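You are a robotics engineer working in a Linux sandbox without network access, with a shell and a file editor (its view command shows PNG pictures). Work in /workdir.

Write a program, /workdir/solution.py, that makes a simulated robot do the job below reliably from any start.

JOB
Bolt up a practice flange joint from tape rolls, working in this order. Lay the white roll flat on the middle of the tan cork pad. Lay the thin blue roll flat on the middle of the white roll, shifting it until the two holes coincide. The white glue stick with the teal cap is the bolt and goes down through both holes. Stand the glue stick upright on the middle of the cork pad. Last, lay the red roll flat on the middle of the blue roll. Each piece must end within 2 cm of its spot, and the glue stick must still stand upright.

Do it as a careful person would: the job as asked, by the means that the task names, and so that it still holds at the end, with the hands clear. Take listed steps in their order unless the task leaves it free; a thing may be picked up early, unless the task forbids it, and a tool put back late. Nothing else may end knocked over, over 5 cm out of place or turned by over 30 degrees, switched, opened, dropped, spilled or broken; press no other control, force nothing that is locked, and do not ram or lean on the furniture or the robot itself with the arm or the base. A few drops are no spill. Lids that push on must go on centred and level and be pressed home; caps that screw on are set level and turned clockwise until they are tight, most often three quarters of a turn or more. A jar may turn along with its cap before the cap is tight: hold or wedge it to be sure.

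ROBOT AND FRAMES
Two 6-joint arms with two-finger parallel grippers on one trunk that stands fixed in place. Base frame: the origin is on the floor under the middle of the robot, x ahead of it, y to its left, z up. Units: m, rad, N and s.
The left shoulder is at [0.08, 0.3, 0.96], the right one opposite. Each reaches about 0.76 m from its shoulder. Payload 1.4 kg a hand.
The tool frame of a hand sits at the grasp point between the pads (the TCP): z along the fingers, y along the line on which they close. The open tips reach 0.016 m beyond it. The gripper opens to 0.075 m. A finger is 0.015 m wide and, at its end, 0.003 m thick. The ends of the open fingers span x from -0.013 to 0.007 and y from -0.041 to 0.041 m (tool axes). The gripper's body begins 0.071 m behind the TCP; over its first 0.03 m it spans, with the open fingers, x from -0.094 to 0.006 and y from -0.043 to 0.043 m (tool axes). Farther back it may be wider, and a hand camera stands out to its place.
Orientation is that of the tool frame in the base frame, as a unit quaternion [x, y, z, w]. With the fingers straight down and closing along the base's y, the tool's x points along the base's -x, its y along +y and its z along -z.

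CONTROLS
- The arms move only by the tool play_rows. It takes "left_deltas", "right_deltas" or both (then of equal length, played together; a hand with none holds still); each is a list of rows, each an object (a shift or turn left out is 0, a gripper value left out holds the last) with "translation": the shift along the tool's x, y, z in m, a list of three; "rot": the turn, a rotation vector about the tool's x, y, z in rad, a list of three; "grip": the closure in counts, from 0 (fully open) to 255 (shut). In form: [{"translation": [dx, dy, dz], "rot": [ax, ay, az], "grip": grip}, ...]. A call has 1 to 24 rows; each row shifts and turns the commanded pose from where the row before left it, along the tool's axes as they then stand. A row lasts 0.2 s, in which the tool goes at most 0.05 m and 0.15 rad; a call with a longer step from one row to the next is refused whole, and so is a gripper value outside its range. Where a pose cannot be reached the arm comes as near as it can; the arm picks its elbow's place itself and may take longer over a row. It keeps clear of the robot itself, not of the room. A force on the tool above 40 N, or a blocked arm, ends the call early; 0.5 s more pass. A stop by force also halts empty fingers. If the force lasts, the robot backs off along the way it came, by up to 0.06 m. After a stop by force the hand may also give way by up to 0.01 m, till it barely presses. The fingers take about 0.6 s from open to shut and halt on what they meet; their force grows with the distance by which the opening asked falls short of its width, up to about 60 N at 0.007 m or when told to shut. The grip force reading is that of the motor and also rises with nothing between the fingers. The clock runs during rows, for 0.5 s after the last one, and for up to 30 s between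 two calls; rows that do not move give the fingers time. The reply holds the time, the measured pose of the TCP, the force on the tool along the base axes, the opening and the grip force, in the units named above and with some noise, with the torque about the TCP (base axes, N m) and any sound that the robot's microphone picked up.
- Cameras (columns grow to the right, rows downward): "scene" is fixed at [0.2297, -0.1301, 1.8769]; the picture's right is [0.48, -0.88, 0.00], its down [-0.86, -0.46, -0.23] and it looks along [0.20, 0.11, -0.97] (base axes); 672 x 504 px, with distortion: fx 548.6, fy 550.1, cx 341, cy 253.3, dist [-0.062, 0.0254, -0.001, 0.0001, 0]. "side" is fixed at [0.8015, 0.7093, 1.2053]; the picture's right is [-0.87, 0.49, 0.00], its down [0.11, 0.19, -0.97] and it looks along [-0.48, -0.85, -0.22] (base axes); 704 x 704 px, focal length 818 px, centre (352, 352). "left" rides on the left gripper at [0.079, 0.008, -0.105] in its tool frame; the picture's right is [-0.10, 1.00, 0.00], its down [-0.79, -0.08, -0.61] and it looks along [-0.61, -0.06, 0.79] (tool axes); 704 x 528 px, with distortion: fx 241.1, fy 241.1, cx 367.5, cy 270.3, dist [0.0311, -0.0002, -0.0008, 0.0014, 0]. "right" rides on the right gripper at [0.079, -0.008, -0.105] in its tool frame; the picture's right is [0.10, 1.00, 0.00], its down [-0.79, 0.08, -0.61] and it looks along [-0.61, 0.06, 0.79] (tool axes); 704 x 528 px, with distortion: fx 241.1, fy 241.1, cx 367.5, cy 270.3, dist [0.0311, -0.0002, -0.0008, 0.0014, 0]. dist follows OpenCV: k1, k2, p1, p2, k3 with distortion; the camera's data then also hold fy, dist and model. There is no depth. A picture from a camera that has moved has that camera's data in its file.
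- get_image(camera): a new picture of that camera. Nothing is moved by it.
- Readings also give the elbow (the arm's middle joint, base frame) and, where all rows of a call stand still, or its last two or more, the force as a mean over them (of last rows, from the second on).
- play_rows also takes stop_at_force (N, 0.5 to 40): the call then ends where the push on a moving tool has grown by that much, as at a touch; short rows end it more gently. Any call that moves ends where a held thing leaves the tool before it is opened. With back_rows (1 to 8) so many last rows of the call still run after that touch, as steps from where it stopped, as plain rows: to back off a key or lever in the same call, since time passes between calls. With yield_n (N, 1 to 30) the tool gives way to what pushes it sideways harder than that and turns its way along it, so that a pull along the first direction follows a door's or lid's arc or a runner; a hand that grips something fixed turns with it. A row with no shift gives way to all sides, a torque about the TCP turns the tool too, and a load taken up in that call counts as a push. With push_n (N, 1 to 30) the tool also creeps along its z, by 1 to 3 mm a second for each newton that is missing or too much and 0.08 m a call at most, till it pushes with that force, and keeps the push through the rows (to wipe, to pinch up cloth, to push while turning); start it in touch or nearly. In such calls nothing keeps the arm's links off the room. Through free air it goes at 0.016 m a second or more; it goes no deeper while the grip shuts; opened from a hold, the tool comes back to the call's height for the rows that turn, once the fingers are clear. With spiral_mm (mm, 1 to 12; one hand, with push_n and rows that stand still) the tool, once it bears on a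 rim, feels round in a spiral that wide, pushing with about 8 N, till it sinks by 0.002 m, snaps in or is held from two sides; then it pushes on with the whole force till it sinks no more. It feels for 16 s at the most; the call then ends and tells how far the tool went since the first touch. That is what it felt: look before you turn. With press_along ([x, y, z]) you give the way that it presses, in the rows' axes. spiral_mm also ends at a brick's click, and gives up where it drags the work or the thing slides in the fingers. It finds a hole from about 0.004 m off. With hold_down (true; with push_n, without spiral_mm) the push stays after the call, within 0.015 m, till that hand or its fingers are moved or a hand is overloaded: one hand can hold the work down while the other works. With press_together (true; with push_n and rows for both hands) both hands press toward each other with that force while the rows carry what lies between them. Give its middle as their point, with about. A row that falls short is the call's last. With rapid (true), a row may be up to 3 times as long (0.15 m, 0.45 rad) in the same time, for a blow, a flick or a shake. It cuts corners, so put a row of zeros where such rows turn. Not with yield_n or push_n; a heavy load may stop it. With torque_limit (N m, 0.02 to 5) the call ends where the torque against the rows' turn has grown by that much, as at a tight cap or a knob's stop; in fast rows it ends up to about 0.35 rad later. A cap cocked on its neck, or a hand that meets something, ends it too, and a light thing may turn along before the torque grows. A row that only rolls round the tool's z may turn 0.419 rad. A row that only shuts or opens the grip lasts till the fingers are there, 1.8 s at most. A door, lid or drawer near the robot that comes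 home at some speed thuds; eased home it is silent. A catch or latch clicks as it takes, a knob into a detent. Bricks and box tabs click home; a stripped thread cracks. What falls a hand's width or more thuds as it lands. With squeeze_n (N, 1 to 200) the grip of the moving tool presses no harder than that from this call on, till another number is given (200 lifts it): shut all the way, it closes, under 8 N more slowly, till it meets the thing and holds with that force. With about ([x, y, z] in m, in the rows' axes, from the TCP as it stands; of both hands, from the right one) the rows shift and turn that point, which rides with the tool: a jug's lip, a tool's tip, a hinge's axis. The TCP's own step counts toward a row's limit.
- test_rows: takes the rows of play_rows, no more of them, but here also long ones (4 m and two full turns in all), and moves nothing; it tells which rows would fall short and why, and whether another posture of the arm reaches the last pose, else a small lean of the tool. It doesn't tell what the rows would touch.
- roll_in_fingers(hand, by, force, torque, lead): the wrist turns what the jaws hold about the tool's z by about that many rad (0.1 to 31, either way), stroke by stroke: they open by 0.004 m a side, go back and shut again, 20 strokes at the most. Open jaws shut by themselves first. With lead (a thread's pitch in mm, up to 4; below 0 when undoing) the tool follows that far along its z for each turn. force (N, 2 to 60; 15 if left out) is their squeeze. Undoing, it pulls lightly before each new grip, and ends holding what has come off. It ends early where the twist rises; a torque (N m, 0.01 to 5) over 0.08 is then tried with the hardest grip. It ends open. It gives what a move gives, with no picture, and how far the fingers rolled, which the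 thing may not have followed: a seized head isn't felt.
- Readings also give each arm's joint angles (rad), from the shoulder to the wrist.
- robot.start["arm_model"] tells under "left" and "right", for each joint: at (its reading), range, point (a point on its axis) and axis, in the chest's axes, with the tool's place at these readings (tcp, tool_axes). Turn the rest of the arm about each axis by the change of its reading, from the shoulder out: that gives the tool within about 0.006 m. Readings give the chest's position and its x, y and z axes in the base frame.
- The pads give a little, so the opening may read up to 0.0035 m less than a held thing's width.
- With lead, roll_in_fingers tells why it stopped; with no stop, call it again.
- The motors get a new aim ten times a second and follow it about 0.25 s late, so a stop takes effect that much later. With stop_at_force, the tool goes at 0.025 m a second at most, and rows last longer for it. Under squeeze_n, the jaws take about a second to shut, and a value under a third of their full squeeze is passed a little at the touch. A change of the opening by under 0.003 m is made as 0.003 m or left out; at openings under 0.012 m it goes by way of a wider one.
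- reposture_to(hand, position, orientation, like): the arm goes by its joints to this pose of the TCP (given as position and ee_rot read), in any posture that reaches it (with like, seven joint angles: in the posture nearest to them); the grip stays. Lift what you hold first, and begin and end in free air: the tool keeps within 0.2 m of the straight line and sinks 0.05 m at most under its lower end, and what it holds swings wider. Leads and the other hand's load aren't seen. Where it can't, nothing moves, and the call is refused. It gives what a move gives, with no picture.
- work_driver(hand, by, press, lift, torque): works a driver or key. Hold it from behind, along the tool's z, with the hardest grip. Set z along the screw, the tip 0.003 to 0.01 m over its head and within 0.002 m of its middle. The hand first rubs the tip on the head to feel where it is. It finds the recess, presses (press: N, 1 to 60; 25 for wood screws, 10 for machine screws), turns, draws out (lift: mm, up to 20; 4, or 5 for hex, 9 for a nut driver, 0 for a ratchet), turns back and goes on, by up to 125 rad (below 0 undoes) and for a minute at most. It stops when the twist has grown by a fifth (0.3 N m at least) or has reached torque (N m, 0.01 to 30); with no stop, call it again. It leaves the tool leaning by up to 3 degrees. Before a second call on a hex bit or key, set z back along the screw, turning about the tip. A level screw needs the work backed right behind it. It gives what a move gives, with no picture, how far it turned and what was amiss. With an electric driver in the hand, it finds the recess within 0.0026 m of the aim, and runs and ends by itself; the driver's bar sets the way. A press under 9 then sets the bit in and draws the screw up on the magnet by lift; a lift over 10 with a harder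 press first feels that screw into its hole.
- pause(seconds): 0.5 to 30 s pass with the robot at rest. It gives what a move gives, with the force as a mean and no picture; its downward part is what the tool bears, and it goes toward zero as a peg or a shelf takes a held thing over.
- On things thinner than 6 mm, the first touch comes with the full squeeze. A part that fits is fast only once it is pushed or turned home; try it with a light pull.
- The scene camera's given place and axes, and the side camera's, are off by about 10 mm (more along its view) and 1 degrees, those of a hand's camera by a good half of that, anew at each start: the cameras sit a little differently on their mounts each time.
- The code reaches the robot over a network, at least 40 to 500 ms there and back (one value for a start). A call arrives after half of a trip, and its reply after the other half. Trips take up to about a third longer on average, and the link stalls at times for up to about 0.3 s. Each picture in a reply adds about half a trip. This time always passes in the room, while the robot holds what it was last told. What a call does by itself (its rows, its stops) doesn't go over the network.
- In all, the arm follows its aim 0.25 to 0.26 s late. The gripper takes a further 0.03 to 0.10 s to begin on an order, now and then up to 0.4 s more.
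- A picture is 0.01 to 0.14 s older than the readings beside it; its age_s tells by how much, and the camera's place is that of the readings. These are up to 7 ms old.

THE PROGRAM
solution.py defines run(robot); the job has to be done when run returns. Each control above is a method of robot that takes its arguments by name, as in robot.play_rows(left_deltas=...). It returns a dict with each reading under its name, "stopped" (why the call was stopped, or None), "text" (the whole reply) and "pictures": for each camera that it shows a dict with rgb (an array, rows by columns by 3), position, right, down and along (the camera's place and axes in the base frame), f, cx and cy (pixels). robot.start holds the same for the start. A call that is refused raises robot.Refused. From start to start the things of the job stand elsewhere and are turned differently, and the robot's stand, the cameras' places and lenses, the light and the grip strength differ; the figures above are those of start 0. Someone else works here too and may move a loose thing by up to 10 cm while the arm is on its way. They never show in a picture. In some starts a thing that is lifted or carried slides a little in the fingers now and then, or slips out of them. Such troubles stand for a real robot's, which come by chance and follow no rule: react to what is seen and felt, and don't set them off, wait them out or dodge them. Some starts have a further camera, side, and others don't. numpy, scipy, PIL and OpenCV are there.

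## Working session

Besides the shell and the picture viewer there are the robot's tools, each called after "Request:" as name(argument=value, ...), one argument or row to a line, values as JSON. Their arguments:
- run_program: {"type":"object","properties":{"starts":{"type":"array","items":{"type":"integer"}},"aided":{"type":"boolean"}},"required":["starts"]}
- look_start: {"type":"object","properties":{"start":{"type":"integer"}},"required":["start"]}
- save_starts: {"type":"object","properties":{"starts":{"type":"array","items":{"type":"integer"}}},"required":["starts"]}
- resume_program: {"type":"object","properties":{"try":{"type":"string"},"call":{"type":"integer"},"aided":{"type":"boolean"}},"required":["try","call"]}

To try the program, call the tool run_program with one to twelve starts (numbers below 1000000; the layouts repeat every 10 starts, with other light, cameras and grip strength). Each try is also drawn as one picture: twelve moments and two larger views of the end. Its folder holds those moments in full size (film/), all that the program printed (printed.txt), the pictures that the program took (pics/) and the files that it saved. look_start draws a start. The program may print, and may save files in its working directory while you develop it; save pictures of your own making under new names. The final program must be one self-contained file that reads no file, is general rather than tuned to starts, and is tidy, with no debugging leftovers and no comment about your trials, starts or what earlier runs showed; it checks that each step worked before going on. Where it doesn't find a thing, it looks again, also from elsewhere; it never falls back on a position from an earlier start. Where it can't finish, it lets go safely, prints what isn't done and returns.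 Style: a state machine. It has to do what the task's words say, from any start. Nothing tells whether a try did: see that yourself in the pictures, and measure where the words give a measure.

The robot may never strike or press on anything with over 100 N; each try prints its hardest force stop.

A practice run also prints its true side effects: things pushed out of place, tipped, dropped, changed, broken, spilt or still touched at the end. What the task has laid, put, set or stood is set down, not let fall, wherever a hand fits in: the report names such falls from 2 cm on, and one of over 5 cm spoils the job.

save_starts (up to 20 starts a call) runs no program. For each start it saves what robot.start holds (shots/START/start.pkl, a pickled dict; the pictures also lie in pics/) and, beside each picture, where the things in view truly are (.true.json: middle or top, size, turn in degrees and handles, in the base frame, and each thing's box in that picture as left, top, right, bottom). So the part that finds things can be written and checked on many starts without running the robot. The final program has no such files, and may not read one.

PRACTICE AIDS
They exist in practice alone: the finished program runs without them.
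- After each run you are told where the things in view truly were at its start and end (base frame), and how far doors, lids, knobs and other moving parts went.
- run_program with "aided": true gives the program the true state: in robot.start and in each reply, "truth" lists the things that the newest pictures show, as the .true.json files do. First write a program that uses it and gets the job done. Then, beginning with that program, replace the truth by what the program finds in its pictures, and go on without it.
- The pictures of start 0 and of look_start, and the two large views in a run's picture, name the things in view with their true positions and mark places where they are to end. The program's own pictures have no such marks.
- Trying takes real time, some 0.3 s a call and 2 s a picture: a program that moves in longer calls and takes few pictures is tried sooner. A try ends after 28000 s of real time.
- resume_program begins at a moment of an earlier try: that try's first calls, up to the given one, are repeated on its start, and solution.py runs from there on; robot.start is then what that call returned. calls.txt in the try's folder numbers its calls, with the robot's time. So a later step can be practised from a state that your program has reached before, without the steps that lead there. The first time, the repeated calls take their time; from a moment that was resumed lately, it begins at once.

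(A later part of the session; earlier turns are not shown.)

```bash
cd /workdir/dev; cat p4_plan.py
```

```text
# ------------------------------------------------------------------------------------- planning

OPENING = {"white": 0.044, "blue": 0.044, "red": 0.044, "stick": 0.046}
BITE = {"white": 0.021, "blue": 0.015, "red": 0.021, "stick": 0.022}  # fingertips below the top
WALL_SPAN = 0.023  # how much of a roll's rim a tilted finger may cover
LIFT = 0.022
EXTRA_MOVE = 3.5  # the cost of handling a part once more
SLANTS = (0.0, -0.05, 0.05, -0.1, 0.1)  # a roll may be set down this far from level, at a cost
SPINS = Pose(np.zeros((72, 3)), about(2, np.arange(72) * np.pi / 36))


@dataclass
class Plan:
    """A hand's way of taking a part, or of setting it down at a goal."""
    hand: Hand
    name: str
    tool: Pose
    goal: Pose
    cost: float
    dragged: bool = False


def hover(tool):
    """The pose from which the open fingers slide on to a grasp, and to which they return."""
    closing = tool.R[..., 1]
    return tool.shifted(0.05 * unit(unit(UP - closing[..., 2:] * closing) - tool.axis))


def rise(bench, name, pose):
    """How far a part at this pose has to go straight up to be free."""
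    return max(ENTRY[name], LIFT) if bench.in_joint(pose) else LIFT


def grasps(name, level):
    """Tool poses in the part's frame, and their tilts: rolls are pinched by their wall, the stick by its cap."""
    if name in ROLLS:
        tilts, sides = range(20 if level else -16, 64, 3), (-WALL, WALL)
    else:
        tilts, sides = range(25, 86, 5) if level else range(-160, 161, 8), (0.0,)
    tilt, side = (grid.ravel() for grid in np.meshgrid(np.radians(tilts), sides))
    sin, cos, tan = np.sin(tilt), np.cos(tilt), np.tan(tilt)
    bite, back = BITE[name], np.zeros_like(tilt)
    if name in ROLLS:  # a short stretch of the curved wall, centred on the fingers, does not wedge out of them
        bite = np.minimum(bite, WALL_SPAN / np.maximum(tan, 0.1))
        back = 0.016 * sin + 0.001 * cos - bite * tan / 2
    elif not level:  # the fingertips must stay above the bench
        back = np.sign(tilt) * np.maximum(0.016 * np.abs(sin) + 0.0065 * np.abs(cos) - 0.008, 0)
    height = HEIGHT[name] / 2 - bite + 0.016 * cos + 0.0065 * np.abs(sin)
    return Pose(np.column_stack([-back, side, height]), pointing(0.0, tilt)), tilt


def strain(bench, hand, tools, balls, skip):
    """Zero for poses well within reach and clear of everything, infinite for impossible ones."""
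    slack = hand.slack(tools)
    cost, reached = np.full(slack.shape, np.inf), slack > 0.002
    gaps = bench.clearance(tools[reached].apply(balls[:, :3]), skip) - balls[:, 3]
    tight = 2 * ramp(slack[reached], 0.04, 0.0) ** 2 + np.sum(ramp(gaps, 0.028, 0.0) ** 2, axis=-1)
    cost[reached] = np.where(gaps.min(axis=-1) > 0.003, tight, np.inf)
    return cost


def workable(bench, hand, name, tool):
    """Whether a planned tool pose is still possible now that it has been corrected."""
    balls = hand_balls(hand.width)
    gaps = bench.clearance(tool.apply(balls[:, :3]), (name,)) - balls[:, 3]
    return hand.slack(tool) > -0.002 and gaps.min() > -0.003


def rate(bench, hand, name, pose, grips):
    """For each grip, the best tool pose round a part at this pose, and its cost."""
    tools = (pose @ SPINS)[None] @ grips[:, None]
    balls = hand_balls(OPENING[name])
    stages = (tools, hover(tools), tools.shifted(rise(bench, name, pose) * UP))
    cost = sum(strain(bench, hand, stage, balls, (name,)) for stage in stages)
    cost += 0.3 * (1 - np.sum(unit(tools.axis * [1, 1, 0]) * unit((tools.p - hand.shoulder) * [1, 1, 0]), axis=-1))
    best = np.arange(len(cost)), cost.argmin(axis=1)
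    return tools[best], cost[best]


def hooks(name):
    """Poses of the shut fingertips in a roll's hole, in its frame, and how deep each one hooks."""
    tilt, roll, overlap = (grid.ravel() for grid in np.meshgrid(
        np.radians(np.arange(38, 82, 2)), np.radians([-90, -60, -30, 0, 30, 60, 90]),
        [-0.009, -0.004, 0.006, 0.013, 0.018, 0.024, 0.030]))
    depth = overlap * np.tan(np.pi / 2 - tilt - 0.17 * np.abs(np.sin(roll)))
    depth = depth.clip(0, HEIGHT[name] - 0.012)
    R = pointing(0.0, tilt) @ about(2, roll)
    corner = rotate(R, np.array([0.0062, 0.0, 0.016]))
    tip = np.column_stack([overlap - BORE, 0 * depth, HEIGHT[name] / 2 - depth])
    return Pose(tip - corner, R), depth


def cheapest(plans):
    best = min(filter(None, plans), key=lambda plan: plan.cost, default=None)
    return best if best is not None and np.isfinite(best.cost) else None


class Mover:
    """Plans how one part gets to its seat: at once, by way of a free spot, or dragged first."""

    def __init__(self, bench, hands, name):
        self.bench, self.hands, self.name = bench, hands, name
        self.source = bench.parts.get(name)
        self.seat = bench.seat(name) if "pad" in bench.parts else None
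        self.slants = SLANTS if name in ROLLS else SLANTS[:1]
        self.grips, self.seat_costs, self.tilt_cost = {}, {}, {}
        for level in (True, False):
            self.grips[level], tilt = grasps(name, level)
            self.tilt_cost[level] = 2 * (tilt - 0.6) ** 2
            self.seat_costs[level] = {hand: self.setting(hand, self.seat, self.grips[level], self.slants)[1]
                                      for hand in hands if self.seat}
        self.picks = {hand: self.taking(hand, self.source) for hand in hands if self.source}

    def taking(self, hand, pose):
        """For each grip that suits a part at this pose, the tool pose that takes it, and its cost."""
        tools, cost = rate(self.bench, hand, self.name, pose, self.grips[pose.level])
        return tools, cost + self.tilt_cost[pose.level]

    def setting(self, hand, goal, grips, slants):
        """For each grip, the tool's axes that set the part down at a goal, and the cost."""
        rated = [rate(self.bench, hand, self.name, goal, grips @ Pose(np.zeros(3), about(1, slant))) for slant in slants]
        costs = np.array([cost + 20 * abs(slant) for slant, (_, cost) in zip(slants, rated)])
        axes = np.array([tools.R for tools, _ in rated])
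        return axes[costs.argmin(axis=0), np.arange(costs.shape[1])], costs.min(axis=0)

    def carry(self, goal, slants=SLANTS[:1]):
        """The next move that brings the part to a goal: setting it down if held, else taking it."""
        plans = []
        for hand in self.hands:
            if hand.held == self.name:
                (axes,), (cost,) = self.setting(hand, goal, hand.hold.inverse()[None], slants)
                pose = Pose(goal.p, axes @ hand.hold.R)
                pose = pose.shifted((underside(self.name, goal) - underside(self.name, pose)) * UP)
                plans.append(Plan(hand, self.name, pose @ hand.hold.inverse(), pose, cost))
            elif hand in self.picks and np.isfinite(self.picks[hand][1]).any():
                tools, cost = self.picks[hand]
                cost = cost + self.setting(hand, goal, self.grips[self.source.level], slants)[1]
                plans.append(Plan(hand, self.name, tools[cost.argmin()], goal, cost.min()))
        return cheapest(plans)

    def onward(self, spot):
        """The cost of taking the part from a spot to its seat."""
        return min((np.min(self.taking(hand, spot)[1] + cost)
                    for hand, cost in self.seat_costs[spot.level].items() if np.isfinite(cost).any()), default=np.inf)

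    def spots(self, margin=0.02):
        places = np.column_stack([GRID_X[::16, ::16].ravel(), GRID_Y[::16, ::16].ravel()])
        reach = np.min([apart(places, hand.shoulder) for hand in self.hands], axis=0)
        free = (self.bench.room_for(self.name, places) > margin) & (reach < 0.64)
        return [resting(self.name, xy, BENCH_Z) for xy in places[free]]

    def aside(self, near, avoid=np.zeros((0, 3))):
        """A move that leaves the part on the bare bench, near a point and clear of some others."""
        spots = [spot for spot in self.spots() if np.all(apart(avoid, spot.p) > RADIUS[self.name] + 0.06)]
        plans = [self.carry(spot) for spot in sorted(spots, key=lambda spot: apart(spot.p, near))[:30]]
        for plan in filter(None, plans):
            plan.cost += 5 * apart(plan.goal.p, near) + min(self.onward(plan.goal), 2 * EXTRA_MOVE)
        return cheapest(plans) or self.relay() or self.askew()

    def relay(self):
        plans = [self.carry(spot) for spot in self.spots()]
        for plan in filter(None, plans):
            plan.cost += EXTRA_MOVE + self.onward(plan.goal)
        return cheapest(plans)

    def askew(self):
        """The last resort: takes a fallen part by any grip, then puts it where a better one is to be had.

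        A roll is set down at the least slant that the arm allows; the stick is laid down, turned.
        """
        if self.source:
            return cheapest(Plan(hand, self.name, tools[cost.argmin()], self.source, 3 * EXTRA_MOVE + cost.min())
                            for hand, (tools, cost) in self.picks.items() if not self.source.level)
        if self.name in ROLLS:
            options = [(self.carry(spot, np.arange(-0.7, 0.71, 0.1)), spot) for spot in self.spots()]
        else:
            poses = [Pose(spot.p * [1, 1, 0] + (BENCH_Z + RADIUS[self.name]) * UP, turn(np.pi / 2 * heading(bearing)))
                     for spot in self.spots(0.05) for bearing in np.arange(12) * np.pi / 6]
            options = [(self.carry(pose), pose) for pose in poses]
        for plan, pose in options:
            if plan:
                plan.cost += 2 * EXTRA_MOVE + min(self.onward(pose), 6 * EXTRA_MOVE)
        return cheapest(plan for plan, _ in options)

    def drag(self, hand):
        """Draws a roll that lies too far off toward the hand's shoulder."""
        bench, name, source = self.bench, self.name, self.source
        away = source.p - hand.shoulder
        shapes, depth = hooks(name)
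        balls, plans = hand_balls(0.0), []
        least_room = min(0.012, bench.room_for(name, source.p) - 0.003)
        for way in np.arctan2(away[1], away[0]) + np.radians([0, -12, 12, -24, 24, -36, 36]):
            tools = Pose(source.p, about(2, way)) @ shapes
            cost = sum(strain(bench, hand, stage, balls, (name,)) for stage in (tools, hover(tools)))
            cost += 2 * EXTRA_MOVE + 12 * ramp(depth, 0.014, 0.0) ** 2
            for length in np.arange(0.02, 0.21, 0.02):
                shift = -length * heading(way)
                cost[np.isinf(strain(bench, hand, tools.shifted(shift), balls, (name,)))] = np.inf
                if np.isinf(cost.min()) or bench.room_for(name, source.p + shift) < least_room:
                    break
                goal = source.shifted(shift)
                total = cost.min() + self.onward(goal) + 4 * length
                plans.append(Plan(hand, name, tools[cost.argmin()], goal, total, dragged=True))
        return cheapest(plans)

    def best(self):
        plan = self.carry(self.seat, self.slants)
        if plan and plan.cost < EXTRA_MOVE + 1.5:
            return plan
        plans = [plan, self.relay()]
        if self.name in ROLLS and self.source and self.source.level and self.source.p[2] < BENCH_Z + HEIGHT[self.name]:
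            plans += [self.drag(hand) for hand in self.hands]
        return cheapest(plans) or self.askew()


def next_move(bench, hands, name):
    """The best move toward seating a part; it may be to take a later part out of the hand's way."""
    plan = Mover(bench, hands, name).best()
    if name not in bench.parts or plan and plan.cost < 3.5:
        return plan
    for other in STEPS[STEPS.index(name) + 1:]:
        if other in bench.parts and apart(bench.parts[other].p, bench.parts[name].p) < 0.25:
            free = Mover(bench.without(other), hands, name).best()
            if free and (plan is None or free.cost + EXTRA_MOVE < plan.cost):
                balls = hand_balls(OPENING[name])[:, :3]
                needed = np.vstack([free.tool.apply(balls), hover(free.tool).apply(balls), skin(name, free.goal)])
                plan = Mover(bench, hands, other).aside(bench.parts[other].p, needed) or plan
                break
    return plan


def route(bench, hand, goal):
    """A path to a pose that stays within reach and keeps the hand and its load clear."""
    knots = np.linspace(0, 4, 45)
    line = hand.pose.toward(goal, ramp(knots, 1, 3))
    bends = np.maximum(0, 1 - np.abs(knots[:, None] - [1, 2, 3]))
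    balls, skip = hand.balls(), (hand.held,)
    ends = line[[0, -1]].apply(balls[:, :3])
    end_gaps = bench.clearance(ends, skip) - balls[:, 3]
    end_slack = hand.slack(line[[0, -1]])

    def exposure(path):
        """How high the load travels, and how near to the bench's edge."""
        if not hand.held:
            return 0.0
        load = (path @ hand.hold).p
        return np.mean(3 * load[..., 2] + 0.6 * ramp(bench.edge_gap[cells(load)], 0.12, 0.0) ** 2, axis=-1)

    def paths(vias):
        change = bends @ vias
        return Pose(line.p + change[..., :3], turn(change[..., 3:]) @ line.R)

    def judge(path):
        points = path.apply(balls[:, :3]).astype(np.float32)
        gaps = bench.clearance(points, skip) - balls[:, 3]
        wanted, reserve = 0.028, 0.015
        for k, end in enumerate((line[0], line[-1])):
            gone = np.linalg.norm(path.p - end.p, axis=-1)
            wanted = np.minimum(wanted, end_gaps[k] + 0.4 * gone[..., None])
            reserve = np.minimum(reserve, end_slack[k] + 0.1 * gone)
        lack = np.maximum((wanted - gaps).max(axis=-1), 2 * (reserve - hand.slack(path))).clip(0)
        length = np.linalg.norm(np.diff(points[..., [0, -1], :], axis=-3), axis=-1).mean(axis=-1).sum(axis=-1)
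        return length + exposure(path) + 40 * lack.max(axis=-1) + 60 * lack.mean(axis=-1), lack.max(axis=-1)

    random = np.random.default_rng(1)
    spread = np.array([0.035, 0.035, 0.035, 0.1, 0.12, 0.12])
    vias = (random.normal(size=(150, 1, 6)) + 0.6 * random.normal(size=(150, 3, 6)) + [0, 0, 1, 0, 0, 0]) * spread
    vias[0] = 0
    for stage in range(14):
        cost, lack = judge(paths(vias))
        best = vias[np.argsort(cost)[:10]]
        if stage >= (8 if hand.held else 3) and lack[cost.argmin()] < 0.003:
            break
        vias = np.vstack([best, np.repeat(best, 12, axis=0)
                          + random.normal(size=(120, 3, 6)) * spread * 0.5 * 0.87 ** stage])
    if lack[cost.argmin()] > 0.017:
        raise Trouble(f"no clear way for the {hand.side} hand")
    return list(paths(best[0])[1:])
```

```bash
cd /workdir/dev; cat p5_job.py; cat show.sh build.sh ed.py
```

```text
# ---------------------------------------------------------------------------- the state machine

PARK = (35, 0.25, 1.00, 12)  # degrees outward, reach, height and degrees of tilt
LOOKOUTS = ((-15, 0.32, 1.07, 38), (-35, 0.36, 1.09, 48), (5, 0.36, 1.09, 48))
GRIPPED = {"white": (0.010, 0.028), "blue": (0.010, 0.028), "red": (0.010, 0.028), "stick": (0.017, 0.029)}
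SQUEEZE = {"white": 200, "blue": 200, "red": 200, "stick": 35}
WELL_SET, SET = 0.010, 0.016  # a part farther from its spot is set again: at first, and at the most
MOST_TROUBLES, MOST_MOVES = 16, 45


class Job:
    """Each state is a method that does its work and returns the next state."""

    def __init__(self, robot):
        self.robot = robot
        self.hands = [Hand(robot, side) for side in ("left", "right")]
        self.unaligned = list(self.hands)
        self.bench = Bench()
        self.overhead = None
        self.plan = None
        self.taken_from = None
        self.laid = set()
        self.doubted = {}
        self.settings = Counter()
        self.searches = self.dead_ends = self.moves = self.troubles = 0

    def run(self):
        state = self.get_ready
        while state:
            try:
                state = state()
            except (Trouble, self.robot.Refused) as trouble:
                print(f"Trouble: {trouble}.")
                self.troubles += 1
                state = self.recover if self.troubles < MOST_TROUBLES + 4 else self.report

    # States

    def get_ready(self):
        for hand in self.hands:
            hand.move(hand.pose.shifted([-0.03, 0.0, 0.115]), within=0.02, step=0.03)
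            hand.move(hand.station(*PARK), within=0.02, step=0.03)
        return self.survey

    def survey(self):
        """Brings the map up to date from the overhead camera."""
        for hand in self.hands:
            if not hand.held:
                self.park(hand)
        picture = self.robot.get_image(camera="scene")["pictures"]["scene"]
        self.overhead = self.overhead or overhead_pose(picture)
        view = View(picture, self.overhead)
        for hand in self.hands:
            hand.hide_in(view)
        for name in self.not_held():
            self.bench.update(view, name)
        if self.bench.parts:
            self.bench.map_things(view)
        if self.unaligned:
            return self.align
        return self.search if self.missing() else self.choose

    def align(self):
        """Ties each hand's camera to its fingers, and its readings to the map."""
        hand = self.unaligned[0]
        for lookout in LOOKOUTS:
            self.travel(hand, hand.station(*lookout))
            if hand.calibrate():
                break
        hand.look(hand.view(), self.bench)
        self.park(self.unaligned.pop(0))
        return self.align if self.unaligned else self.survey

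    def search(self):
        """Looks from elsewhere for what the overhead picture did not show."""
        print("Looking again for the " + ", ".join(LABEL[name] for name in self.missing()) + ".")
        self.searches += 1
        if self.searches > 2 + len(LOOKOUTS):
            return self.give_up
        loaded = self.loaded()
        if loaded and self.searches == 1:
            self.travel(loaded, self.taken_from)
        elif self.searches > 1:
            for hand in self.hands:
                if not hand.held:
                    self.travel(hand, hand.station(*LOOKOUTS[self.searches % len(LOOKOUTS)]))
                view = hand.view()
                for name in self.missing():
                    pose = self.bench.find(view, name, doubt=0.01)
                    if pose:
                        self.bench.parts[name] = pose
                if not hand.held:
                    self.park(hand)
        return self.survey if self.missing() else self.choose

    def choose(self):
        """Plans the next move of the first step that is not done."""
        self.searches = 0
        self.moves += 1
        name, loaded = next(iter(self.undone()), None), self.loaded()
        if name is None:
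            return self.report
        in_the_way = self.in_the_way(name)
        if loaded and (loaded.held != name or in_the_way):
            self.plan = Mover(self.bench, self.hands, loaded.held).aside(loaded.pose.p)
        elif in_the_way:
            self.plan = Mover(self.bench, self.hands, in_the_way).aside(self.bench.parts[in_the_way].p)
        else:
            self.plan = next_move(self.bench, self.hands, name)
        self.dead_ends = 0 if self.plan else self.dead_ends + 1
        if self.moves > MOST_MOVES or self.dead_ends > 2:
            return self.give_up
        if self.plan is None:
            raise Trouble(f"no way to bring the {LABEL[name]} to its place")
        for hand in self.hands:
            if hand is not self.plan.hand:
                self.park(hand)
        return self.place if loaded else self.drag if self.plan.dragged else self.pick

    def pick(self):
        hand, name = self.plan.hand, self.plan.name
        hand.set_width(OPENING[name])
        if not self.home_in():
            return self.choose
        hand.move(self.aim(), step=0.012)
        tool, pose = self.aim(insist=False), self.bench.parts[name]
        if hand.pose.distance(tool)[0] > 0.003:
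            hand.move(tool, step=0.012)
        hand.set_width(0.0, squeeze_n=SQUEEZE[name])
        if not GRIPPED[name][0] < hand.width < GRIPPED[name][1]:
            raise Trouble(f"the fingers missed the {LABEL[name]}")
        hand.held, hand.hold = name, hand.pose.inverse() @ pose
        del self.bench.parts[name]
        self.laid.discard(name)
        self.taken_from = tool.shifted(rise(self.bench, name, pose) * UP)
        hand.move(self.taken_from, within=0.006, step=0.012)
        self.check_hold(hand, hand.view())
        print(f"Took the {LABEL[name]} with the {hand.side} hand.")
        return self.survey

    def place(self):
        hand, name, goal = self.plan.hand, self.plan.name, self.plan.goal
        above = rise(self.bench, name, goal) * UP
        self.travel(hand, self.plan.tool.shifted(above))
        for _ in range(3):
            tool = self.line_up()
            if not workable(self.bench, hand, name, tool):
                return self.choose
            if apart(hand.pose.p, tool.p) < 0.003 and hand.pose.distance(tool)[1] < 0.03:
                break
            hand.move(tool.shifted(above), step=0.012)
        hand.move(tool.shifted(0.007 * UP), step=0.012)
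        tool = self.line_up(insist=False)
        if hand.pose.distance(tool)[1] > 0.1 or apart(hand.pose.p, tool.p) > 0.012:
            raise Trouble(f"the {LABEL[name]} is not over its place")
        hand.move(tool.shifted(0.004 * UP), within=0.0015, step=0.008)
        self.touch_down(hand, tool)
        pose = hand.pose @ hand.hold
        self.bench.parts[name] = pose if pose.lean > 1 else resting(name, pose.p, underside(name, goal))
        hand.held = None
        hand.set_width(hand.width + 0.02)
        if self.bench.in_joint(goal):
            self.laid.add(name)
            self.settings[name] += 1
        hand.move(hover(hand.pose), within=0.02, step=0.012)
        print(f"Set the {LABEL[name]} down.")
        return self.survey

    def drag(self):
        hand, name = self.plan.hand, self.plan.name
        hand.set_width(0.0, squeeze_n=SQUEEZE[name])
        if not self.home_in():
            return self.choose
        hand.move(self.aim().shifted(0.012 * UP), within=0.003, step=0.012)
        tool = self.aim(insist=False).shifted(-0.008 * UP)
        end = tool.shifted((self.plan.goal.p - self.bench.parts[name].p) * 1.05)
        hand.follow([tool], step=0.008, free=False)
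        hand.follow(list(tool.toward(end, np.linspace(0, 1, 16)[1:])), step=0.008, free=False)
        self.bench.parts[name] = self.plan.goal
        hand.move(hand.pose.shifted(0.035 * UP), within=0.02, step=0.012)
        print(f"Drew the {LABEL[name]} nearer.")
        return self.survey

    def recover(self):
        """Frees the hand that was at work, and looks anew."""
        if self.plan:
            hand, self.plan = self.plan.hand, None
            hand.read(self.robot.pause(seconds=1.0))
            if hand.held and not GRIPPED[hand.held][0] < hand.width < GRIPPED[hand.held][1]:
                print(f"The {LABEL[hand.held]} has slipped out of the fingers.")
                hand.held = None
                hand.set_width(hand.width + 0.015)
            if hand.held:
                part = hand.pose @ hand.hold
                floor = seat_height(hand.held) if rise(self.bench, hand.held, part) > LIFT else BENCH_Z
                lack = floor + HEIGHT[hand.held] / 2 + rise(self.bench, hand.held, part) - part.p[2]
                hand.move(hand.pose.shifted(max(lack, 0.0) * UP), within=0.02, step=0.012)
            else:
                if hand.grip == 255 and hand.width > 0.005:
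                    hand.set_width(hand.width + 0.02)
                hand.move(hover(hand.pose), within=0.02, step=0.012)
        return self.survey if self.troubles < MOST_TROUBLES else self.give_up

    def give_up(self):
        """Sets down what is held and clears the hands."""
        loaded = self.loaded()
        if loaded:
            self.plan = Mover(self.bench, self.hands, loaded.held).aside(loaded.pose.p)
            if self.plan:
                self.place()
        for hand in self.hands:
            if not hand.held:
                self.park(hand)
        return self.report

    def report(self):
        undone = self.undone()
        print("Not in place: " + ", ".join(LABEL[name] for name in undone) + "." if undone else "The joint is done.")

    # What is known

    def loaded(self):
        return next((hand for hand in self.hands if hand.held), None)

    def not_held(self):
        return [name for name in (*reversed(STEPS), "pad") if all(hand.held != name for hand in self.hands)]

    def missing(self):
        """What the next step needs and the map lacks."""
        step = next(iter(self.undone()), None)
        return [name for name in self.not_held()
                if name not in self.bench.parts and step and name in (step, "pad", *STEPS[:STEPS.index(step)])]

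    def undone(self):
        def done(name):
            final = self.settings[name] >= 3 or any(later in self.laid for later in STEPS[STEPS.index(name) + 1:])
            return name in self.laid and self.bench.miss(name) < (SET if final else WELL_SET)
        return [name for name in STEPS if not done(name)]

    def in_the_way(self, name):
        """A later part that lies on this one or on its seat, and has to be taken off first."""
        parts, seat = self.bench.parts, self.bench.seat(name)
        for later in reversed(STEPS[STEPS.index(name) + 1:]):
            if later in parts and (apart(parts[later].p, seat.p) < 0.05
                                   or name in parts and later in self.bench.covers(name)):
                return later
        return None

    # Skills

    def travel(self, hand, goal):
        hand.follow(route(self.bench, hand, goal), step=0.022 if hand.held else 0.035)
        hand.forget_some()

    def park(self, hand):
        if hand.pose.distance(hand.station(*PARK))[0] > 0.06:
            self.travel(hand, hand.station(*PARK))

    def measure(self, hand, view, name, insist):
        """Corrects the map's pose of a part by the hand's camera.

        If it is not seen, the map stands; with insist, only once the overhead camera has confirmed it.
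        """
        known, fit = self.bench.parts[name], hand.look(view, self.bench, name)
        if insist and not fit.clear:
            stray = locate(view, self.bench.model(name, known), known, STRAY_DOUBT)
            fit = stray if stray.share > 0.7 and stray.shown > 3 * FEWEST_EDGES else fit
        confirmed = name in self.doubted and apart(self.doubted[name].p, known.p) < 0.005
        if fit.clear:
            axis = UP if known.level and fit.pose.lean < 0.07 else fit.pose.axis
            self.bench.parts[name] = Pose(fit.pose.p, swing(known.axis, axis) @ known.R)
        elif insist and fit.shown >= FEWEST_EDGES and not confirmed:
            self.doubted[name] = self.bench.parts.pop(name)
            hand.forget_some()
            raise Trouble(f"the {LABEL[name]} is not where it was")
        return self.bench.parts[name]

    def aim(self, insist=True):
        """Carries the planned tool pose along with the part as it is seen now."""
        plan = self.plan
        grip = self.bench.parts[plan.name].inverse() @ plan.tool
        plan.tool = self.measure(plan.hand, plan.hand.view(), plan.name, insist) @ grip
        return plan.tool

    def home_in(self):
        """Goes to hover over the part. False if, seen from there, the plan does not work."""
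        plan = self.plan
        self.travel(plan.hand, hover(plan.tool))
        if not workable(self.bench, plan.hand, plan.name, self.aim()):
            return False
        plan.hand.move(hover(plan.tool), within=0.004)
        return True

    def check_hold(self, hand, view):
        if not GRIPPED[hand.held][0] < hand.width < GRIPPED[hand.held][1]:
            raise Trouble(f"the {LABEL[hand.held]} is no longer held")
        hand.check_hold(view, self.bench)

    def line_up(self, insist=True):
        """The tool pose that puts the held part on its goal, as both are seen now."""
        plan, hand = self.plan, self.plan.hand
        view = hand.view()
        self.check_hold(hand, view)
        if self.bench.in_joint(plan.goal):
            known = self.bench.parts[LANDMARK[plan.name]]
            plan.goal = plan.goal.shifted(self.measure(hand, view, LANDMARK[plan.name], insist).p - known.p)
        else:
            hand.look(view, self.bench)
        R = swing(plan.tool.R @ hand.hold.axis, plan.goal.axis) @ plan.tool.R
        return Pose(plan.goal.p - R @ hand.hold.p, R)

    @staticmethod
    def touch_down(hand, tool):
        """Lowers the aim until the hand no longer follows it."""
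        for depth in np.arange(0.004, 0.032, 0.004):
            hand.follow([tool.shifted(-depth * UP)], step=0.006, free=False)
            if hand.pose.p[2] > tool.p[2] - depth + 0.004:
                return
        raise Trouble("nothing bears the part")


def run(robot):
    Job(robot).run()
#!/bin/bash
# show.sh RUN FROM TO [m]: the debug lines between two call numbers
awk -v a=$2 -v b=$3 '/^\[[0-9]+\]/{n=substr($1,2,length($1)-2)+0} n>=a && n<=b' /workdir/runs/$1/dbg.txt | if [ "$4" = m ]; then cat; else grep -v '^      move'; fi | grep -v -E '^\[[0-9]+\] (survey|recover)|offsets|^Took|^Set the' | uniq | cut -c1-230
#!/bin/bash
cd /workdir/dev; cat p[0-9]_*.py > ../solution.py; if [ "$1" != final ]; then cat shim.py $1 >> ../solution.py; fi; python -m pyflakes ../solution.py 2>/dev/null | head; python -c "import ast;ast.parse(open('/workdir/solution.py').read())"
def sub(path,a,b):
    s=open('/workdir/dev/'+path).read(); assert s.count(a)==1,(path,s.count(a),a); open('/workdir/dev/'+path,'w').write(s.replace(a,b))
def between(path,a,b,new):
    s=open('/workdir/dev/'+path).read(); i=s.index(a); j=s.index(b,i+1); open('/workdir/dev/'+path,'w').write(s[:i]+new+s[j:])
```

```bash
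cd /workdir/dev; cat ../runs/013_start47/printed.txt | head -60; echo; cat ../runs/013_start39/printed.txt | head -40; grep -n -i -E 'left the|slip|slid' ../runs/013_start47/calls.txt | head; cat t_grips.py; cat calls.py
```

```text
Trouble: the white roll is not where it was.
Drew the red roll nearer.
Trouble: the right arm stopped: stopped in row 2 (right hand): the held thing left the tool; the commanded pos
The red roll has slipped out of the fingers.
Trouble: the right arm stopped: stopped in row 8 (right hand): the held thing left the tool; the commanded pos
The red roll has slipped out of the fingers.
Trouble: the right arm stopped: stopped in row 7 (right hand): the held thing left the tool; the commanded pos
The joint is done.

Drew the red roll nearer.
Trouble: the right arm stopped: stopped in row 1 (right hand): the held thing left the tool; the commanded pos
The red roll has slipped out of the fingers.
Trouble: the right arm stopped: stopped in row 7 (right hand): the held thing left the tool; the commanded pos
The red roll has slipped out of the fingers.
The joint is done.
import sys,re,glob,pickle,numpy as np
for run in sys.argv[1:]:
    try: L=open(f'{run}/dbg.txt').read().split('\n'); d=pickle.load(open(f'{run}/log.pkl','rb'))['log']
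    except Exception as e: continue
    for i,l in enumerate(L):
        m=re.match(r'\[(\d+)\] pick (\w+) (\w+) cost \S+ tilt (\d+) off (\S+) roll (\S+) slack (\S+)',l)
        if not m or m[2]=='stick': continue
        c=int(m[1]); s=m[3]; j=c
        while j<len(d) and not (d[j][1].get('squeeze_n') and d[j][2][s+'_width']>.005): j+=1
        nxt=[int(x[1]) for x in (re.match(r'\[(\d+)\]',k) for k in L[i+1:]) if x]
        if j>=len(d) or (nxt and j>nxt[0]): continue
        W=[]; slip=''
        for n,k,r in d[j:]:
            if n=='play_rows' and s+'_deltas' in k:
                if k[s+'_deltas'][0]['grip']<255: break
                if r['stopped']: slip='SLIP'; break
                W.append(round(r[s+'_width']*1e3,1))
        held=[re.search(r'\[.*\] \[.*\]',k)[0] for k in L[i:i+22] if ' held '+m[2] in k][:2]
        print(run[-11:],m[2],s[0],'tilt',m[4],'off',m[5],'sl',m[7],'F',d[j][2][s+'_gripper_force'],'W',W[:3],W[-1],slip,' '.join(re.sub(r'\s+',' ',h) for h in held))
"""calls.py RUN FROM TO"""
import sys,pickle,numpy as np
np.set_printoptions(precision=3,suppress=True,linewidth=200)
d=pickle.load(open(f'/workdir/runs/{sys.argv[1]}/log.pkl','rb'))
for i in range(int(sys.argv[2]),int(sys.argv[3])+1):
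    n,k,r=d['log'][i-1]
    if n=='get_image': print(i,n,k['camera']); continue
    s='left' if 'left_deltas' in k else 'right'
    rows=k.get(s+'_deltas',[])
    print(i,n[:5],s[0],len(rows),'g',rows[-1].get('grip') if rows else '',{a:b for a,b in k.items() if 'deltas' not in a} or '',f"t {r['clock']:.1f}",r[s+'_position'],'w',r[s+'_width'],r[s+'_gripper_force'],'F',r[s+'_wrist_force'],'q',np.array(r[s+'_joint angles'])[[1,3,4]],(r['stopped'] or '')[:60],[l[:90] for l in r['text'].split('\n') if 'heard' in l or 'reach' in l or 'short' in l] or '')
```

```bash
cd /workdir/dev; ./show.sh 013_start47 100 260 | cut -c1-200 | head -150
```

```text
    ov27 map {'red': [807, -120, 924], 'pad': [565, -36, 904], 'white': [567, -35, 932], 'blue': [569, -37, 968]} miss {'white': 2.4, 'blue': 3.3}
[102] place stick left cost 1.10 tilt 60 off 3 roll 0 slack 86 goal [565 -36 957]
    ov held stick 0.91/70 s0 [0 0 0] [0.1 0.2 0. ] w 0.0235
    ov28 T blue 1.00/57 s0 [-1 -1  0] | red 0.99/71 s1 | white 0.45/16 s0 ** do [ 5  6 -3] [ 2.  -0.4  0.5]
    ov held stick 0.91/70 s0 [0 0 0] [ 0. -0.  0.] w 0.0235
    ov29 T blue 1.00/56 s0 [0 0 0] | red 0.97/79 s0 | white 0.35/16 s0 ** do [ 0  0 -1] [0.2 0.1 0.1]
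    ov held stick 0.69/17 s0 [0 0 0] [-0.7 -0.4 -0. ] w 0.0235
    ov30 T blue 0.96/74 s1 [ 1  1 -1] | white 0.69/43 s1 | pad 0.00/5 s0 ** do [-1 -1  2] [0.2 0.1 0.1]
      touch 1 calls at [2 0 1] hold [34  0 21] lean 0.3
    ov31 map {'red': [807, -120, 924], 'pad': [565, -36, 904], 'white': [567, -35, 932], 'blue': [569, -37, 968], 'stick': [569, -36, 956]} miss {'white': 2.4, 'blue': 2.7, 'stick': 4.0}
[117] drag red right cost 13.44 tilt 68 off 12 roll -68 slack 3 goal [ 700 -174  924]
    ov32 T red 0.98/130 s0 [0 0 0] | pad 0.00/0 s0 ** | white 0.00/0 s0 ** do [3 0 4] [-0.4 -0.  -0.1]
    ov33 T red 0.98/122 s0 [ 0 -1  0] | pad 0.00/0 s0 ** | white 0.00/0 s0 ** do [0 1 0] [-0.   0.   0.1]
    ov34 T red 0.95/108 s0 [0 1 0] | pad 0.00/0 s0 ** | white 0.00/0 s0 ** do [ 1 -1 -1] [-0.  -0.1  0.4]
Drew the red roll nearer.
    ov35 map {'red': [731, -150, 924], 'pad': [565, -36, 904], 'white': [567, -35, 932], 'blue': [569, -37, 968], 'stick': [570, -36, 956]} miss {'white': 2.4, 'blue': 3.2, 'stick': 4.4}
[132] pick red right cost 2.00 tilt 62 off 17 roll -0 slack 26 goal [ 569  -37 1005]
    ov36 T red 0.92/94 s0 [0 0 0] | blue 0.94/31 s0 | pad 0.86/22 s1 do [ 0 -1 -2] [ 0.2  0.  -1.3]
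    ov37 T red 0.94/92 s0 [0 0 0] | blue 0.90/31 s0 | pad 0.86/22 s0 do [0 1 0] [ 0. -0. -0.]
    ov38 T red 0.77/70 s0 [0 0 0] | white 0.84/30 s0 | blue 0.87/29 s0 do [0 0 0] [ 0.1 -0.1  0.1]
    !! call 141 stopped in row 2 (right hand): the held thing left the tool; the commanded pose is now the measured one []
Trouble: the right arm stopped: stopped in row 2 (right hand): the held thing left the tool; the commanded pose is now the measured one.
The red roll has slipped out of the fingers.
    ov39 map {'pad': [565, -36, 904], 'white': [567, -35, 932], 'blue': [569, -37, 968], 'stick': [570, -36, 956], 'red': [726, -150, 924]} miss {'white': 2.4, 'blue': 3.2, 'stick': 4.5}
[146] pick red right cost 1.78 tilt 62 off 12 roll 0 slack 28 goal [ 569  -37 1005]
    ov40 T red 0.93/99 s0 [0 0 0] | blue 0.95/32 s0 | pad 0.92/20 s0 do [ 0 -1  0] [-0.2  0.2 -0.3]
    ov41 T red 0.93/92 s0 [ 0 -1  0] | blue 0.98/32 s1 | white 0.95/21 s0 do [ 0  1 -1] [0.  0.  0.1]
    ov42 T red 0.82/70 s0 [0 0 0] | blue 0.81/28 s1 | white 0.88/26 s0 do [0 0 0] [ 0.1 -0.   0.1]
    ov held red 0.95/62 s0 [3 4 1] [-1.1 -0.   0. ] w 0.015
    ov43 map {'pad': [565, -36, 904], 'white': [567, -35, 932], 'blue': [569, -37, 968], 'stick': [570, -36, 956]} miss {'white': 2.4, 'blue': 3.3, 'stick': 4.5}
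[162] place red right cost 0.19 tilt 63 off 3 roll 1 slack 96 goal [ 569  -37 1005]
    !! call 163 stopped in row 8 (right hand): the held thing left the tool; the commanded pose is now the measured one []
Trouble: the right arm stopped: stopped in row 8 (right hand): the held thing left the tool; the commanded pose is now the measured one.
The red roll has slipped out of the fingers.
    ov44 map {'pad': [565, -36, 904], 'white': [567, -35, 932], 'blue': [547, -25, 969], 'stick': [570, -36, 956], 'red': [680, -100, 924]} miss {'white': 2.4, 'blue': 22.7, 'stick': 4.1}
[168] pick stick right cost 3.40 tilt 60 off 21 roll -0 slack 82 goal [ 560 -140  948]
    ov45 blue 0.97/115 s0 | red 0.93/115 s0 | white 0.74/50 s2 | T stick 0.82/44 s0 [ 0 -1 -1] do [ 0 -2  0] [ 0.4 -0.8 -0.3]
    ov46 blue 0.97/112 s0 | red 0.93/113 s0 | white 0.74/51 s2 | T stick 0.85/44 s0 [0 0 0] do [0 0 0] [ 0. -0. -0.]
    ov47 blue 0.96/67 s1 | white 0.88/50 s1 | red 0.84/68 s0 | T stick 0.72/42 s0 [ 0 -1  0] do [ 0  0 -1] [ 0.1 -0.   0.1]
    ov held stick 0.96/70 s0 [ 0 -1 -1] [-0.3 -0.5  0. ] w 0.0237
    ov48 map {'pad': [565, -36, 904], 'white': [567, -35, 932], 'blue': [547, -25, 969], 'red': [680, -100, 924]} miss {'white': 2.4, 'blue': 22.7}
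[182] place stick right cost 1.94 tilt 60 off 1 roll 1 slack 132 goal [ 560 -140  948]
    ov held stick 0.91/70 s0 [0 0 0] [-0.  -0.3 -0. ] w 0.0237
    ov49 white 0.93/70 s0 | blue 0.96/78 s2 | red 0.86/74 s1 do [-2  2  1] [-0.4  0.9  0.2]
    ov held stick 0.91/70 s0 [0 0 0] [ 0.1 -0.2 -0. ] w 0.0237
    ov50 white 0.92/71 s1 | blue 0.95/69 s1 | red 0.84/76 s0 do [0 0 1] [-0.1  0.1 -0. ]
    ov held stick 0.93/70 s0 [0 0 0] [ 0.1 -0.  -0. ] w 0.0237
    ov51 blue 0.96/70 s0 | white 0.95/67 s1 | red 0.87/68 s0 do [0 0 0] [-0.1  0.1 -0. ]
      touch 1 calls at [1 0 0] hold [35  0 19] lean 0.9
    ov52 map {'pad': [565, -36, 904], 'white': [567, -35, 932], 'blue': [546, -25, 969], 'red': [680, -100, 924], 'stick': [564, -138, 948]} miss {'white': 2.4, 'blue': 23.1}
[195] pick blue right cost 0.61 tilt 44 off -1 roll -0 slack 52 goal [567 -35 968]
    ov53 T blue 0.91/147 s0 [ 1 -1  0] | red 0.91/94 s0 | white 0.84/58 s2 do [ 0 -1 -1] [ 0.5 -0.3  0.4]
    ov54 T blue 0.92/151 s0 [ 0 -1  0] | red 0.93/109 s0 | white 0.75/53 s1 do [0 0 0] [ 0.1 -0.   0.1]
    ov55 T blue 0.93/90 s0 [ 0 -1  0] | white 0.72/53 s0 | red 0.96/61 s0 do [0 0 0] [0.1 0.  0.1]
    ov held blue 0.94/77 s0 [1 0 0] [-0.4 -0.2  0. ] w 0.0179
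    ov56 map {'pad': [565, -36, 904], 'white': [567, -35, 932], 'red': [680, -100, 924], 'stick': [565, -138, 948]} miss {'white': 2.4}
[207] place blue right cost 0.34 tilt 44 off 17 roll 0 slack 45 goal [567 -35 969]
    ov held blue 0.95/77 s0 [0 0 0] [ 0.1 -0.1 -0. ] w 0.0179
    ov57 T white 0.87/89 s0 [-1  1  0] | red 0.89/47 s0 | pad 0.89/29 s0 do [ 1  1 -1] [ 0.3 -0.4  0.3]
    ov held blue 0.96/77 s0 [0 0 0] [-0.   0.1  0. ] w 0.0179
    ov58 T white 0.92/73 s0 [0 1 0] | pad 0.91/34 s0 | red 0.88/42 s0 do [0 0 0] [-0. -0. -0.]
      touch 1 calls at [1 1 0] hold [  6 -46  13] lean 0.6
    ov59 map {'pad': [565, -36, 904], 'white': [566, -34, 932], 'red': [680, -100, 924], 'stick': [565, -138, 948], 'blue': [567, -32, 968]} miss {'white': 2.7, 'blue': 2.0}
[220] pick stick right cost 1.58 tilt 60 off 35 roll 0 slack 102 goal [565 -36 956]
    ov60 T stick 0.96/80 s0 [0 0 0] | red 0.94/125 s1 | blue 0.92/65 s0 do [ 3 -2  1] [ 0.  -0.5 -0.7]
    ov61 T stick 0.95/84 s0 [0 0 0] | red 0.94/124 s1 | blue 0.94/63 s0 do [0 0 0] [-0.  -0.  -0.1]
    ov62 T stick 0.89/86 s0 [0 0 0] | red 0.90/93 s0 | white 0.95/52 s0 do [-1  0  0] [-0.  -0.1 -0.2]
    ov held stick 0.95/70 s0 [0 0 0] [-0.3  0.7  0. ] w 0.0237
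    ov63 map {'pad': [565, -36, 904], 'white': [566, -34, 932], 'red': [680, -100, 924], 'blue': [567, -32, 968]} miss {'white': 2.7, 'blue': 2.1}
[232] place stick right cost 1.08 tilt 61 off 5 roll -1 slack 92 goal [565 -36 956]
    ov held stick 0.94/70 s0 [-1  0  0] [-0.1 -0.4 -0. ] w 0.0235
    ov64 T blue 0.97/61 s0 [1 0 0] | red 0.93/62 s0 | white 0.16/19 s0 ** do [-2  1  0] [-0.4  0.7 -0.1]
    ov held stick 0.94/69 s0 [0 0 0] [0.  0.4 0. ] w 0.0235
    ov65 T blue 0.98/57 s0 [ 1 -1  0] | red 0.99/55 s0 | white 0.13/17 s0 ** do [-1  1  0] [0.  0.  0.1]
    ov held stick 0.62/17 s0 [-1  1  0] [0.6 1.  0. ] w 0.0235
    ov66 T blue 0.99/64 s0 [0 0 0] | white 0.86/48 s0 | red 0.85/73 s0 do [ 0  0 -1] [-0.2 -0.   0.1]
      touch 1 calls at [0 0 0] hold [36  0 18] lean 0.6
    ov67 map {'pad': [565, -36, 904], 'white': [566, -34, 932], 'red': [680, -100, 924], 'blue': [567, -32, 969], 'stick': [568, -35, 956]} miss {'white': 2.7, 'blue': 2.1, 'stick': 2.4}
[250] pick red right cost 0.95 tilt 59 off -11 roll 0 slack 39 goal [ 567  -32 1005]
    ov68 T red 0.92/119 s0 [0 0 0] | blue 0.96/25 s0 | white 0.85/20 s0 do [ 1 -1  2] [-0.3  1.4 -0. ]
    ov69 T red 0.92/103 s0 [0 0 0] | blue 1.00/27 s0 | white 0.85/22 s0 do [ 0  0 -1] [-0.1  0.1  0.1]
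    ov70 T red 0.71/70 s0 [0 0 0] | blue 0.95/21 s0 | pad 0.18/15 s0 ** do [0 0 0] [ 0.  -0.  -0.1]
    ov held red 0.85/67 s0 [6 1 1] [ 0.7 -1.  -0. ] w 0.0206
```

```bash
cd /workdir/dev; python3 calls.py 013_start47 138 145; python3 calls.py 013_start47 155 165;  python3 calls.py 013_start47 256 275; ./show.sh 013_start47 258 400 | cut -c1-200 | head -50
```

```text
138 play_ r 7 g 105  t 228.0 [0.6988, -0.0986, 0.9464] w 0.0437 0.0 F [-15.2, -3.8, -1.3] q [0.956 0.902 0.234]  
139 get_image right
140 play_ r 1 g 255 {'squeeze_n': 200} t 229.7 [0.6993, -0.0991, 0.9473] w 0.015 53.1 F [-11.1, -2.1, 0.9] q [0.956 0.899 0.237]  
141 play_ r 2 g 255  t 231.3 [0.7004, -0.1001, 0.9654] w 0.0 38.8 F [3.7, 0.6, 2.6] q [0.969 0.796 0.335] stopped in row 2 (right hand): the held thing left the tool; 
142 pause r 0 g  {'seconds': 1.0} t 232.9 [0.7001, -0.0988, 0.9654] w 0.0 38.0 F [2.6, 1.0, 1.2] q [0.969 0.796 0.335]  
143 play_ r 1 g 204  t 233.8 [0.6995, -0.099, 0.962] w 0.015 0.0 F [3.5, 0.0, 1.7] q [0.969 0.808 0.326]  
144 play_ r 8 g 204  t 236.1 [0.68, -0.1118, 0.9997] w 0.015 0.1 F [5.6, 1.0, 0.1] q [0.84  0.89  0.377]  
145 play_ r 23 g 204  t 241.5 [0.2651, -0.4441, 1.006] w 0.015 0.0 F [-1.3, 2.2, -2.7] q [-0.052  1.758  1.281]  
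155 play_ r 5 g 105  t 256.0 [0.6981, -0.0949, 0.9524] w 0.044 0.0 F [-9.6, -2.8, 0.2] q [0.925 0.942 0.202]  
156 play_ r 1 g 105  t 256.9 [0.6999, -0.0962, 0.947] w 0.044 0.0 F [-6.8, -2.0, -0.3] q [0.941 0.934 0.201]  
157 get_image right
158 play_ r 1 g 255 {'squeeze_n': 200} t 258.7 [0.7008, -0.0958, 0.9476] w 0.015 52.9 F [-7.6, -2.2, 0.5] q [0.941 0.937 0.192]  
159 play_ r 4 g 255  t 260.1 [0.6942, -0.0993, 0.9519] w 0.015 53.5 F [-7.8, -2.3, -5.8] q [0.941 0.881 0.298]  
160 play_ r 2 g 255  t 261.2 [0.6977, -0.0971, 0.9686] w 0.015 52.7 F [-4.7, -1.9, -4.5] q [0.929 0.864 0.29 ]  
161 get_image right
162 get_image scene
163 play_ r 24 g 255  t 266.0 [0.6285, -0.091, 1.0668] w 0.0 37.1 F [-0.6, 0.1, -0.3] q [0.649 0.97  0.471] stopped in row 8 (right hand): the held thing left the tool; 
164 pause r 0 g  {'seconds': 1.0} t 267.7 [0.6285, -0.091, 1.0668] w 0.0 37.4 F [-0.5, 0.9, -0.2] q [0.649 0.97  0.473]  
165 play_ r 1 g 204  t 268.7 [0.6284, -0.0906, 1.0668] w 0.015 0.0 F [0.6, -0.5, -0.5] q [0.649 0.97  0.473]  
256 play_ r 5 g 105  t 415.3 [0.6803, -0.1262, 0.95] w 0.0435 0.1 F [-9.2, -2.7, -0.7] q [0.819 1.105 0.201]  
257 play_ r 2 g 105  t 416.3 [0.6792, -0.1291, 0.9429] w 0.0435 0.1 F [-6.7, -1.3, 0.7] q [0.819 1.129 0.183]  
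258 play_ r 1 g 105  t 417.2 [0.6805, -0.1285, 0.9469] w 0.0435 0.1 F [-9.3, -2.2, -2.1] q [0.822 1.107 0.199]  
259 get_image right
260 play_ r 1 g 255 {'squeeze_n': 200} t 418.8 [0.6816, -0.1276, 0.9492] w 0.0206 53.2 F [-4.2, -1.2, 0.6] q [0.822 1.103 0.197]  
261 play_ r 4 g 255  t 420.2 [0.6753, -0.1305, 0.9525] w 0.0206 53.2 F [-3.7, -1.0, -4.7] q [0.822 1.058 0.291]  
262 play_ r 2 g 255  t 421.2 [0.6795, -0.1287, 0.9651] w 0.0206 52.7 F [-7.7, -2.4, -5.1] q [0.815 1.042 0.281]  
263 get_image right
264 get_image scene
265 play_ r 22 g 255  t 425.5 [0.6882, -0.1393, 1.0494] w 0.0 38.5 F [-0.3, 0.7, -0.3] q [0.71  1.023 0.229] stopped in row 7 (right hand): the held thing left the tool; 
266 pause r 0 g  {'seconds': 1.0} t 427.1 [0.6881, -0.1392, 1.0495] w 0.0 38.3 F [0.4, 0.1, -0.2] q [0.71  1.023 0.229]  
267 play_ r 1 g 204  t 428.2 [0.6881, -0.1392, 1.0495] w 0.015 0.0 F [-0.8, 0.1, 0.4] q [0.71  1.023 0.229]  
268 play_ r 9 g 204  t 430.6 [0.6656, -0.1542, 1.1032] w 0.015 0.0 F [1.9, 1.0, -0.2] q [0.585 1.045 0.297]  
269 play_ r 23 g 204  t 436.0 [0.2649, -0.4451, 0.9985] w 0.015 0.1 F [0.8, 0.3, 1.3] q [-0.073  1.808  1.23 ]  
270 get_image scene
271 play_ r 1 g 105  t 438.2 [0.2647, -0.4447, 0.9984] w 0.044 0.0 F [-0.2, 0.0, 1.0] q [-0.073  1.808  1.232]  
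272 play_ r 23 g 105  t 443.6 [0.6754, -0.1521, 0.9978] w 0.044 0.1 F [-6.8, -2.2, -1.7] q [0.7   1.162 0.197]  
273 get_image right
274 play_ r 1 g 105  t 445.1 [0.6771, -0.1542, 0.9911] w 0.044 0.0 F [-7.4, -1.8, -0.2] q [0.712 1.164 0.19 ]  
275 get_image right
    ov71 map {'pad': [565, -36, 904], 'white': [566, -34, 932], 'blue': [567, -31, 969], 'stick': [568, -35, 956]} miss {'white': 2.7, 'blue': 2.5, 'stick': 2.8}
[264] place red right cost 0.17 tilt 58 off -0 roll -0 slack 78 goal [ 567  -31 1005]
    !! call 265 stopped in row 7 (right hand): the held thing left the tool; the commanded pose is now the measured one []
Trouble: the right arm stopped: stopped in row 7 (right hand): the held thing left the tool; the commanded pose is now the measured one.
The red roll has slipped out of the fingers.
    ov72 map {'pad': [565, -36, 904], 'white': [566, -34, 932], 'blue': [567, -32, 969], 'stick': [568, -35, 956], 'red': [703, -125, 924]} miss {'white': 2.7, 'blue': 2.1, 'stick': 2.9}
[270] pick red right cost 1.18 tilt 62 off -8 roll -0 slack 42 goal [ 567  -32 1005]
    ov73 T red 0.95/109 s0 [0 0 0] | pad 0.00/0 s0 ** | white 0.00/0 s0 ** do [0 0 0] [-0.  0. -0.]
    ov74 T red 0.96/101 s0 [ 0 -1  0] | pad 0.00/0 s0 ** | white 0.00/0 s0 ** do [0 1 0] [ 0.  -0.   0.1]
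    ov75 T red 0.87/70 s0 [0 0 0] | pad 0.00/0 s0 ** | white 0.00/0 s0 ** do [0 0 0] [-0.  -0.1 -0. ]
    ov held red 0.89/62 s0 [ 5 -1  1] [-0. -1.  0.] w 0.0152
    ov76 map {'pad': [565, -36, 904], 'white': [566, -34, 932], 'blue': [567, -32, 969], 'stick': [568, -35, 956]} miss {'white': 2.7, 'blue': 2.1, 'stick': 2.9}
[283] place red right cost 0.21 tilt 61 off 0 roll 0 slack 90 goal [ 567  -32 1005]
    ov held red 0.97/64 s0 [ 1  0 -4] [-0.2  0.   0. ] w 0.015
    ov77 T blue 0.93/88 s0 [0 0 0] | white 0.48/21 s0 ** | stick 0.20/4 s0 ** do [-1 -1 -2] [-0.  -0.7  0.1]
    ov held red 0.97/65 s0 [0 0 0] [-0.3  0.4 -0. ] w 0.015
    ov78 T blue 0.92/91 s0 [0 0 0] | white 0.15/16 s0 ** | stick 0.64/13 s0 do [0 0 0] [ 0. -0. -0.]
    ov held red 0.94/64 s0 [0 0 0] [ 0.2 -0.2 -0. ] w 0.015
    ov79 T blue 0.91/70 s0 [0 0 0] | white 0.76/42 s0 | pad 0.33/9 s0 ** do [0 0 0] [-0.  -0.1  0. ]
      touch 2 calls at [4 1 0] hold [24 43 19] lean 1.7
    ov80 map {'pad': [565, -36, 904], 'white': [566, -34, 932], 'blue': [567, -32, 969], 'stick': [568, -35, 956], 'red': [571, -28, 1005]} miss {'white': 2.7, 'blue': 2.2, 'stick': 3.0, 'red': 5.2}
The joint is done.
 cpu 72 calls 299
```

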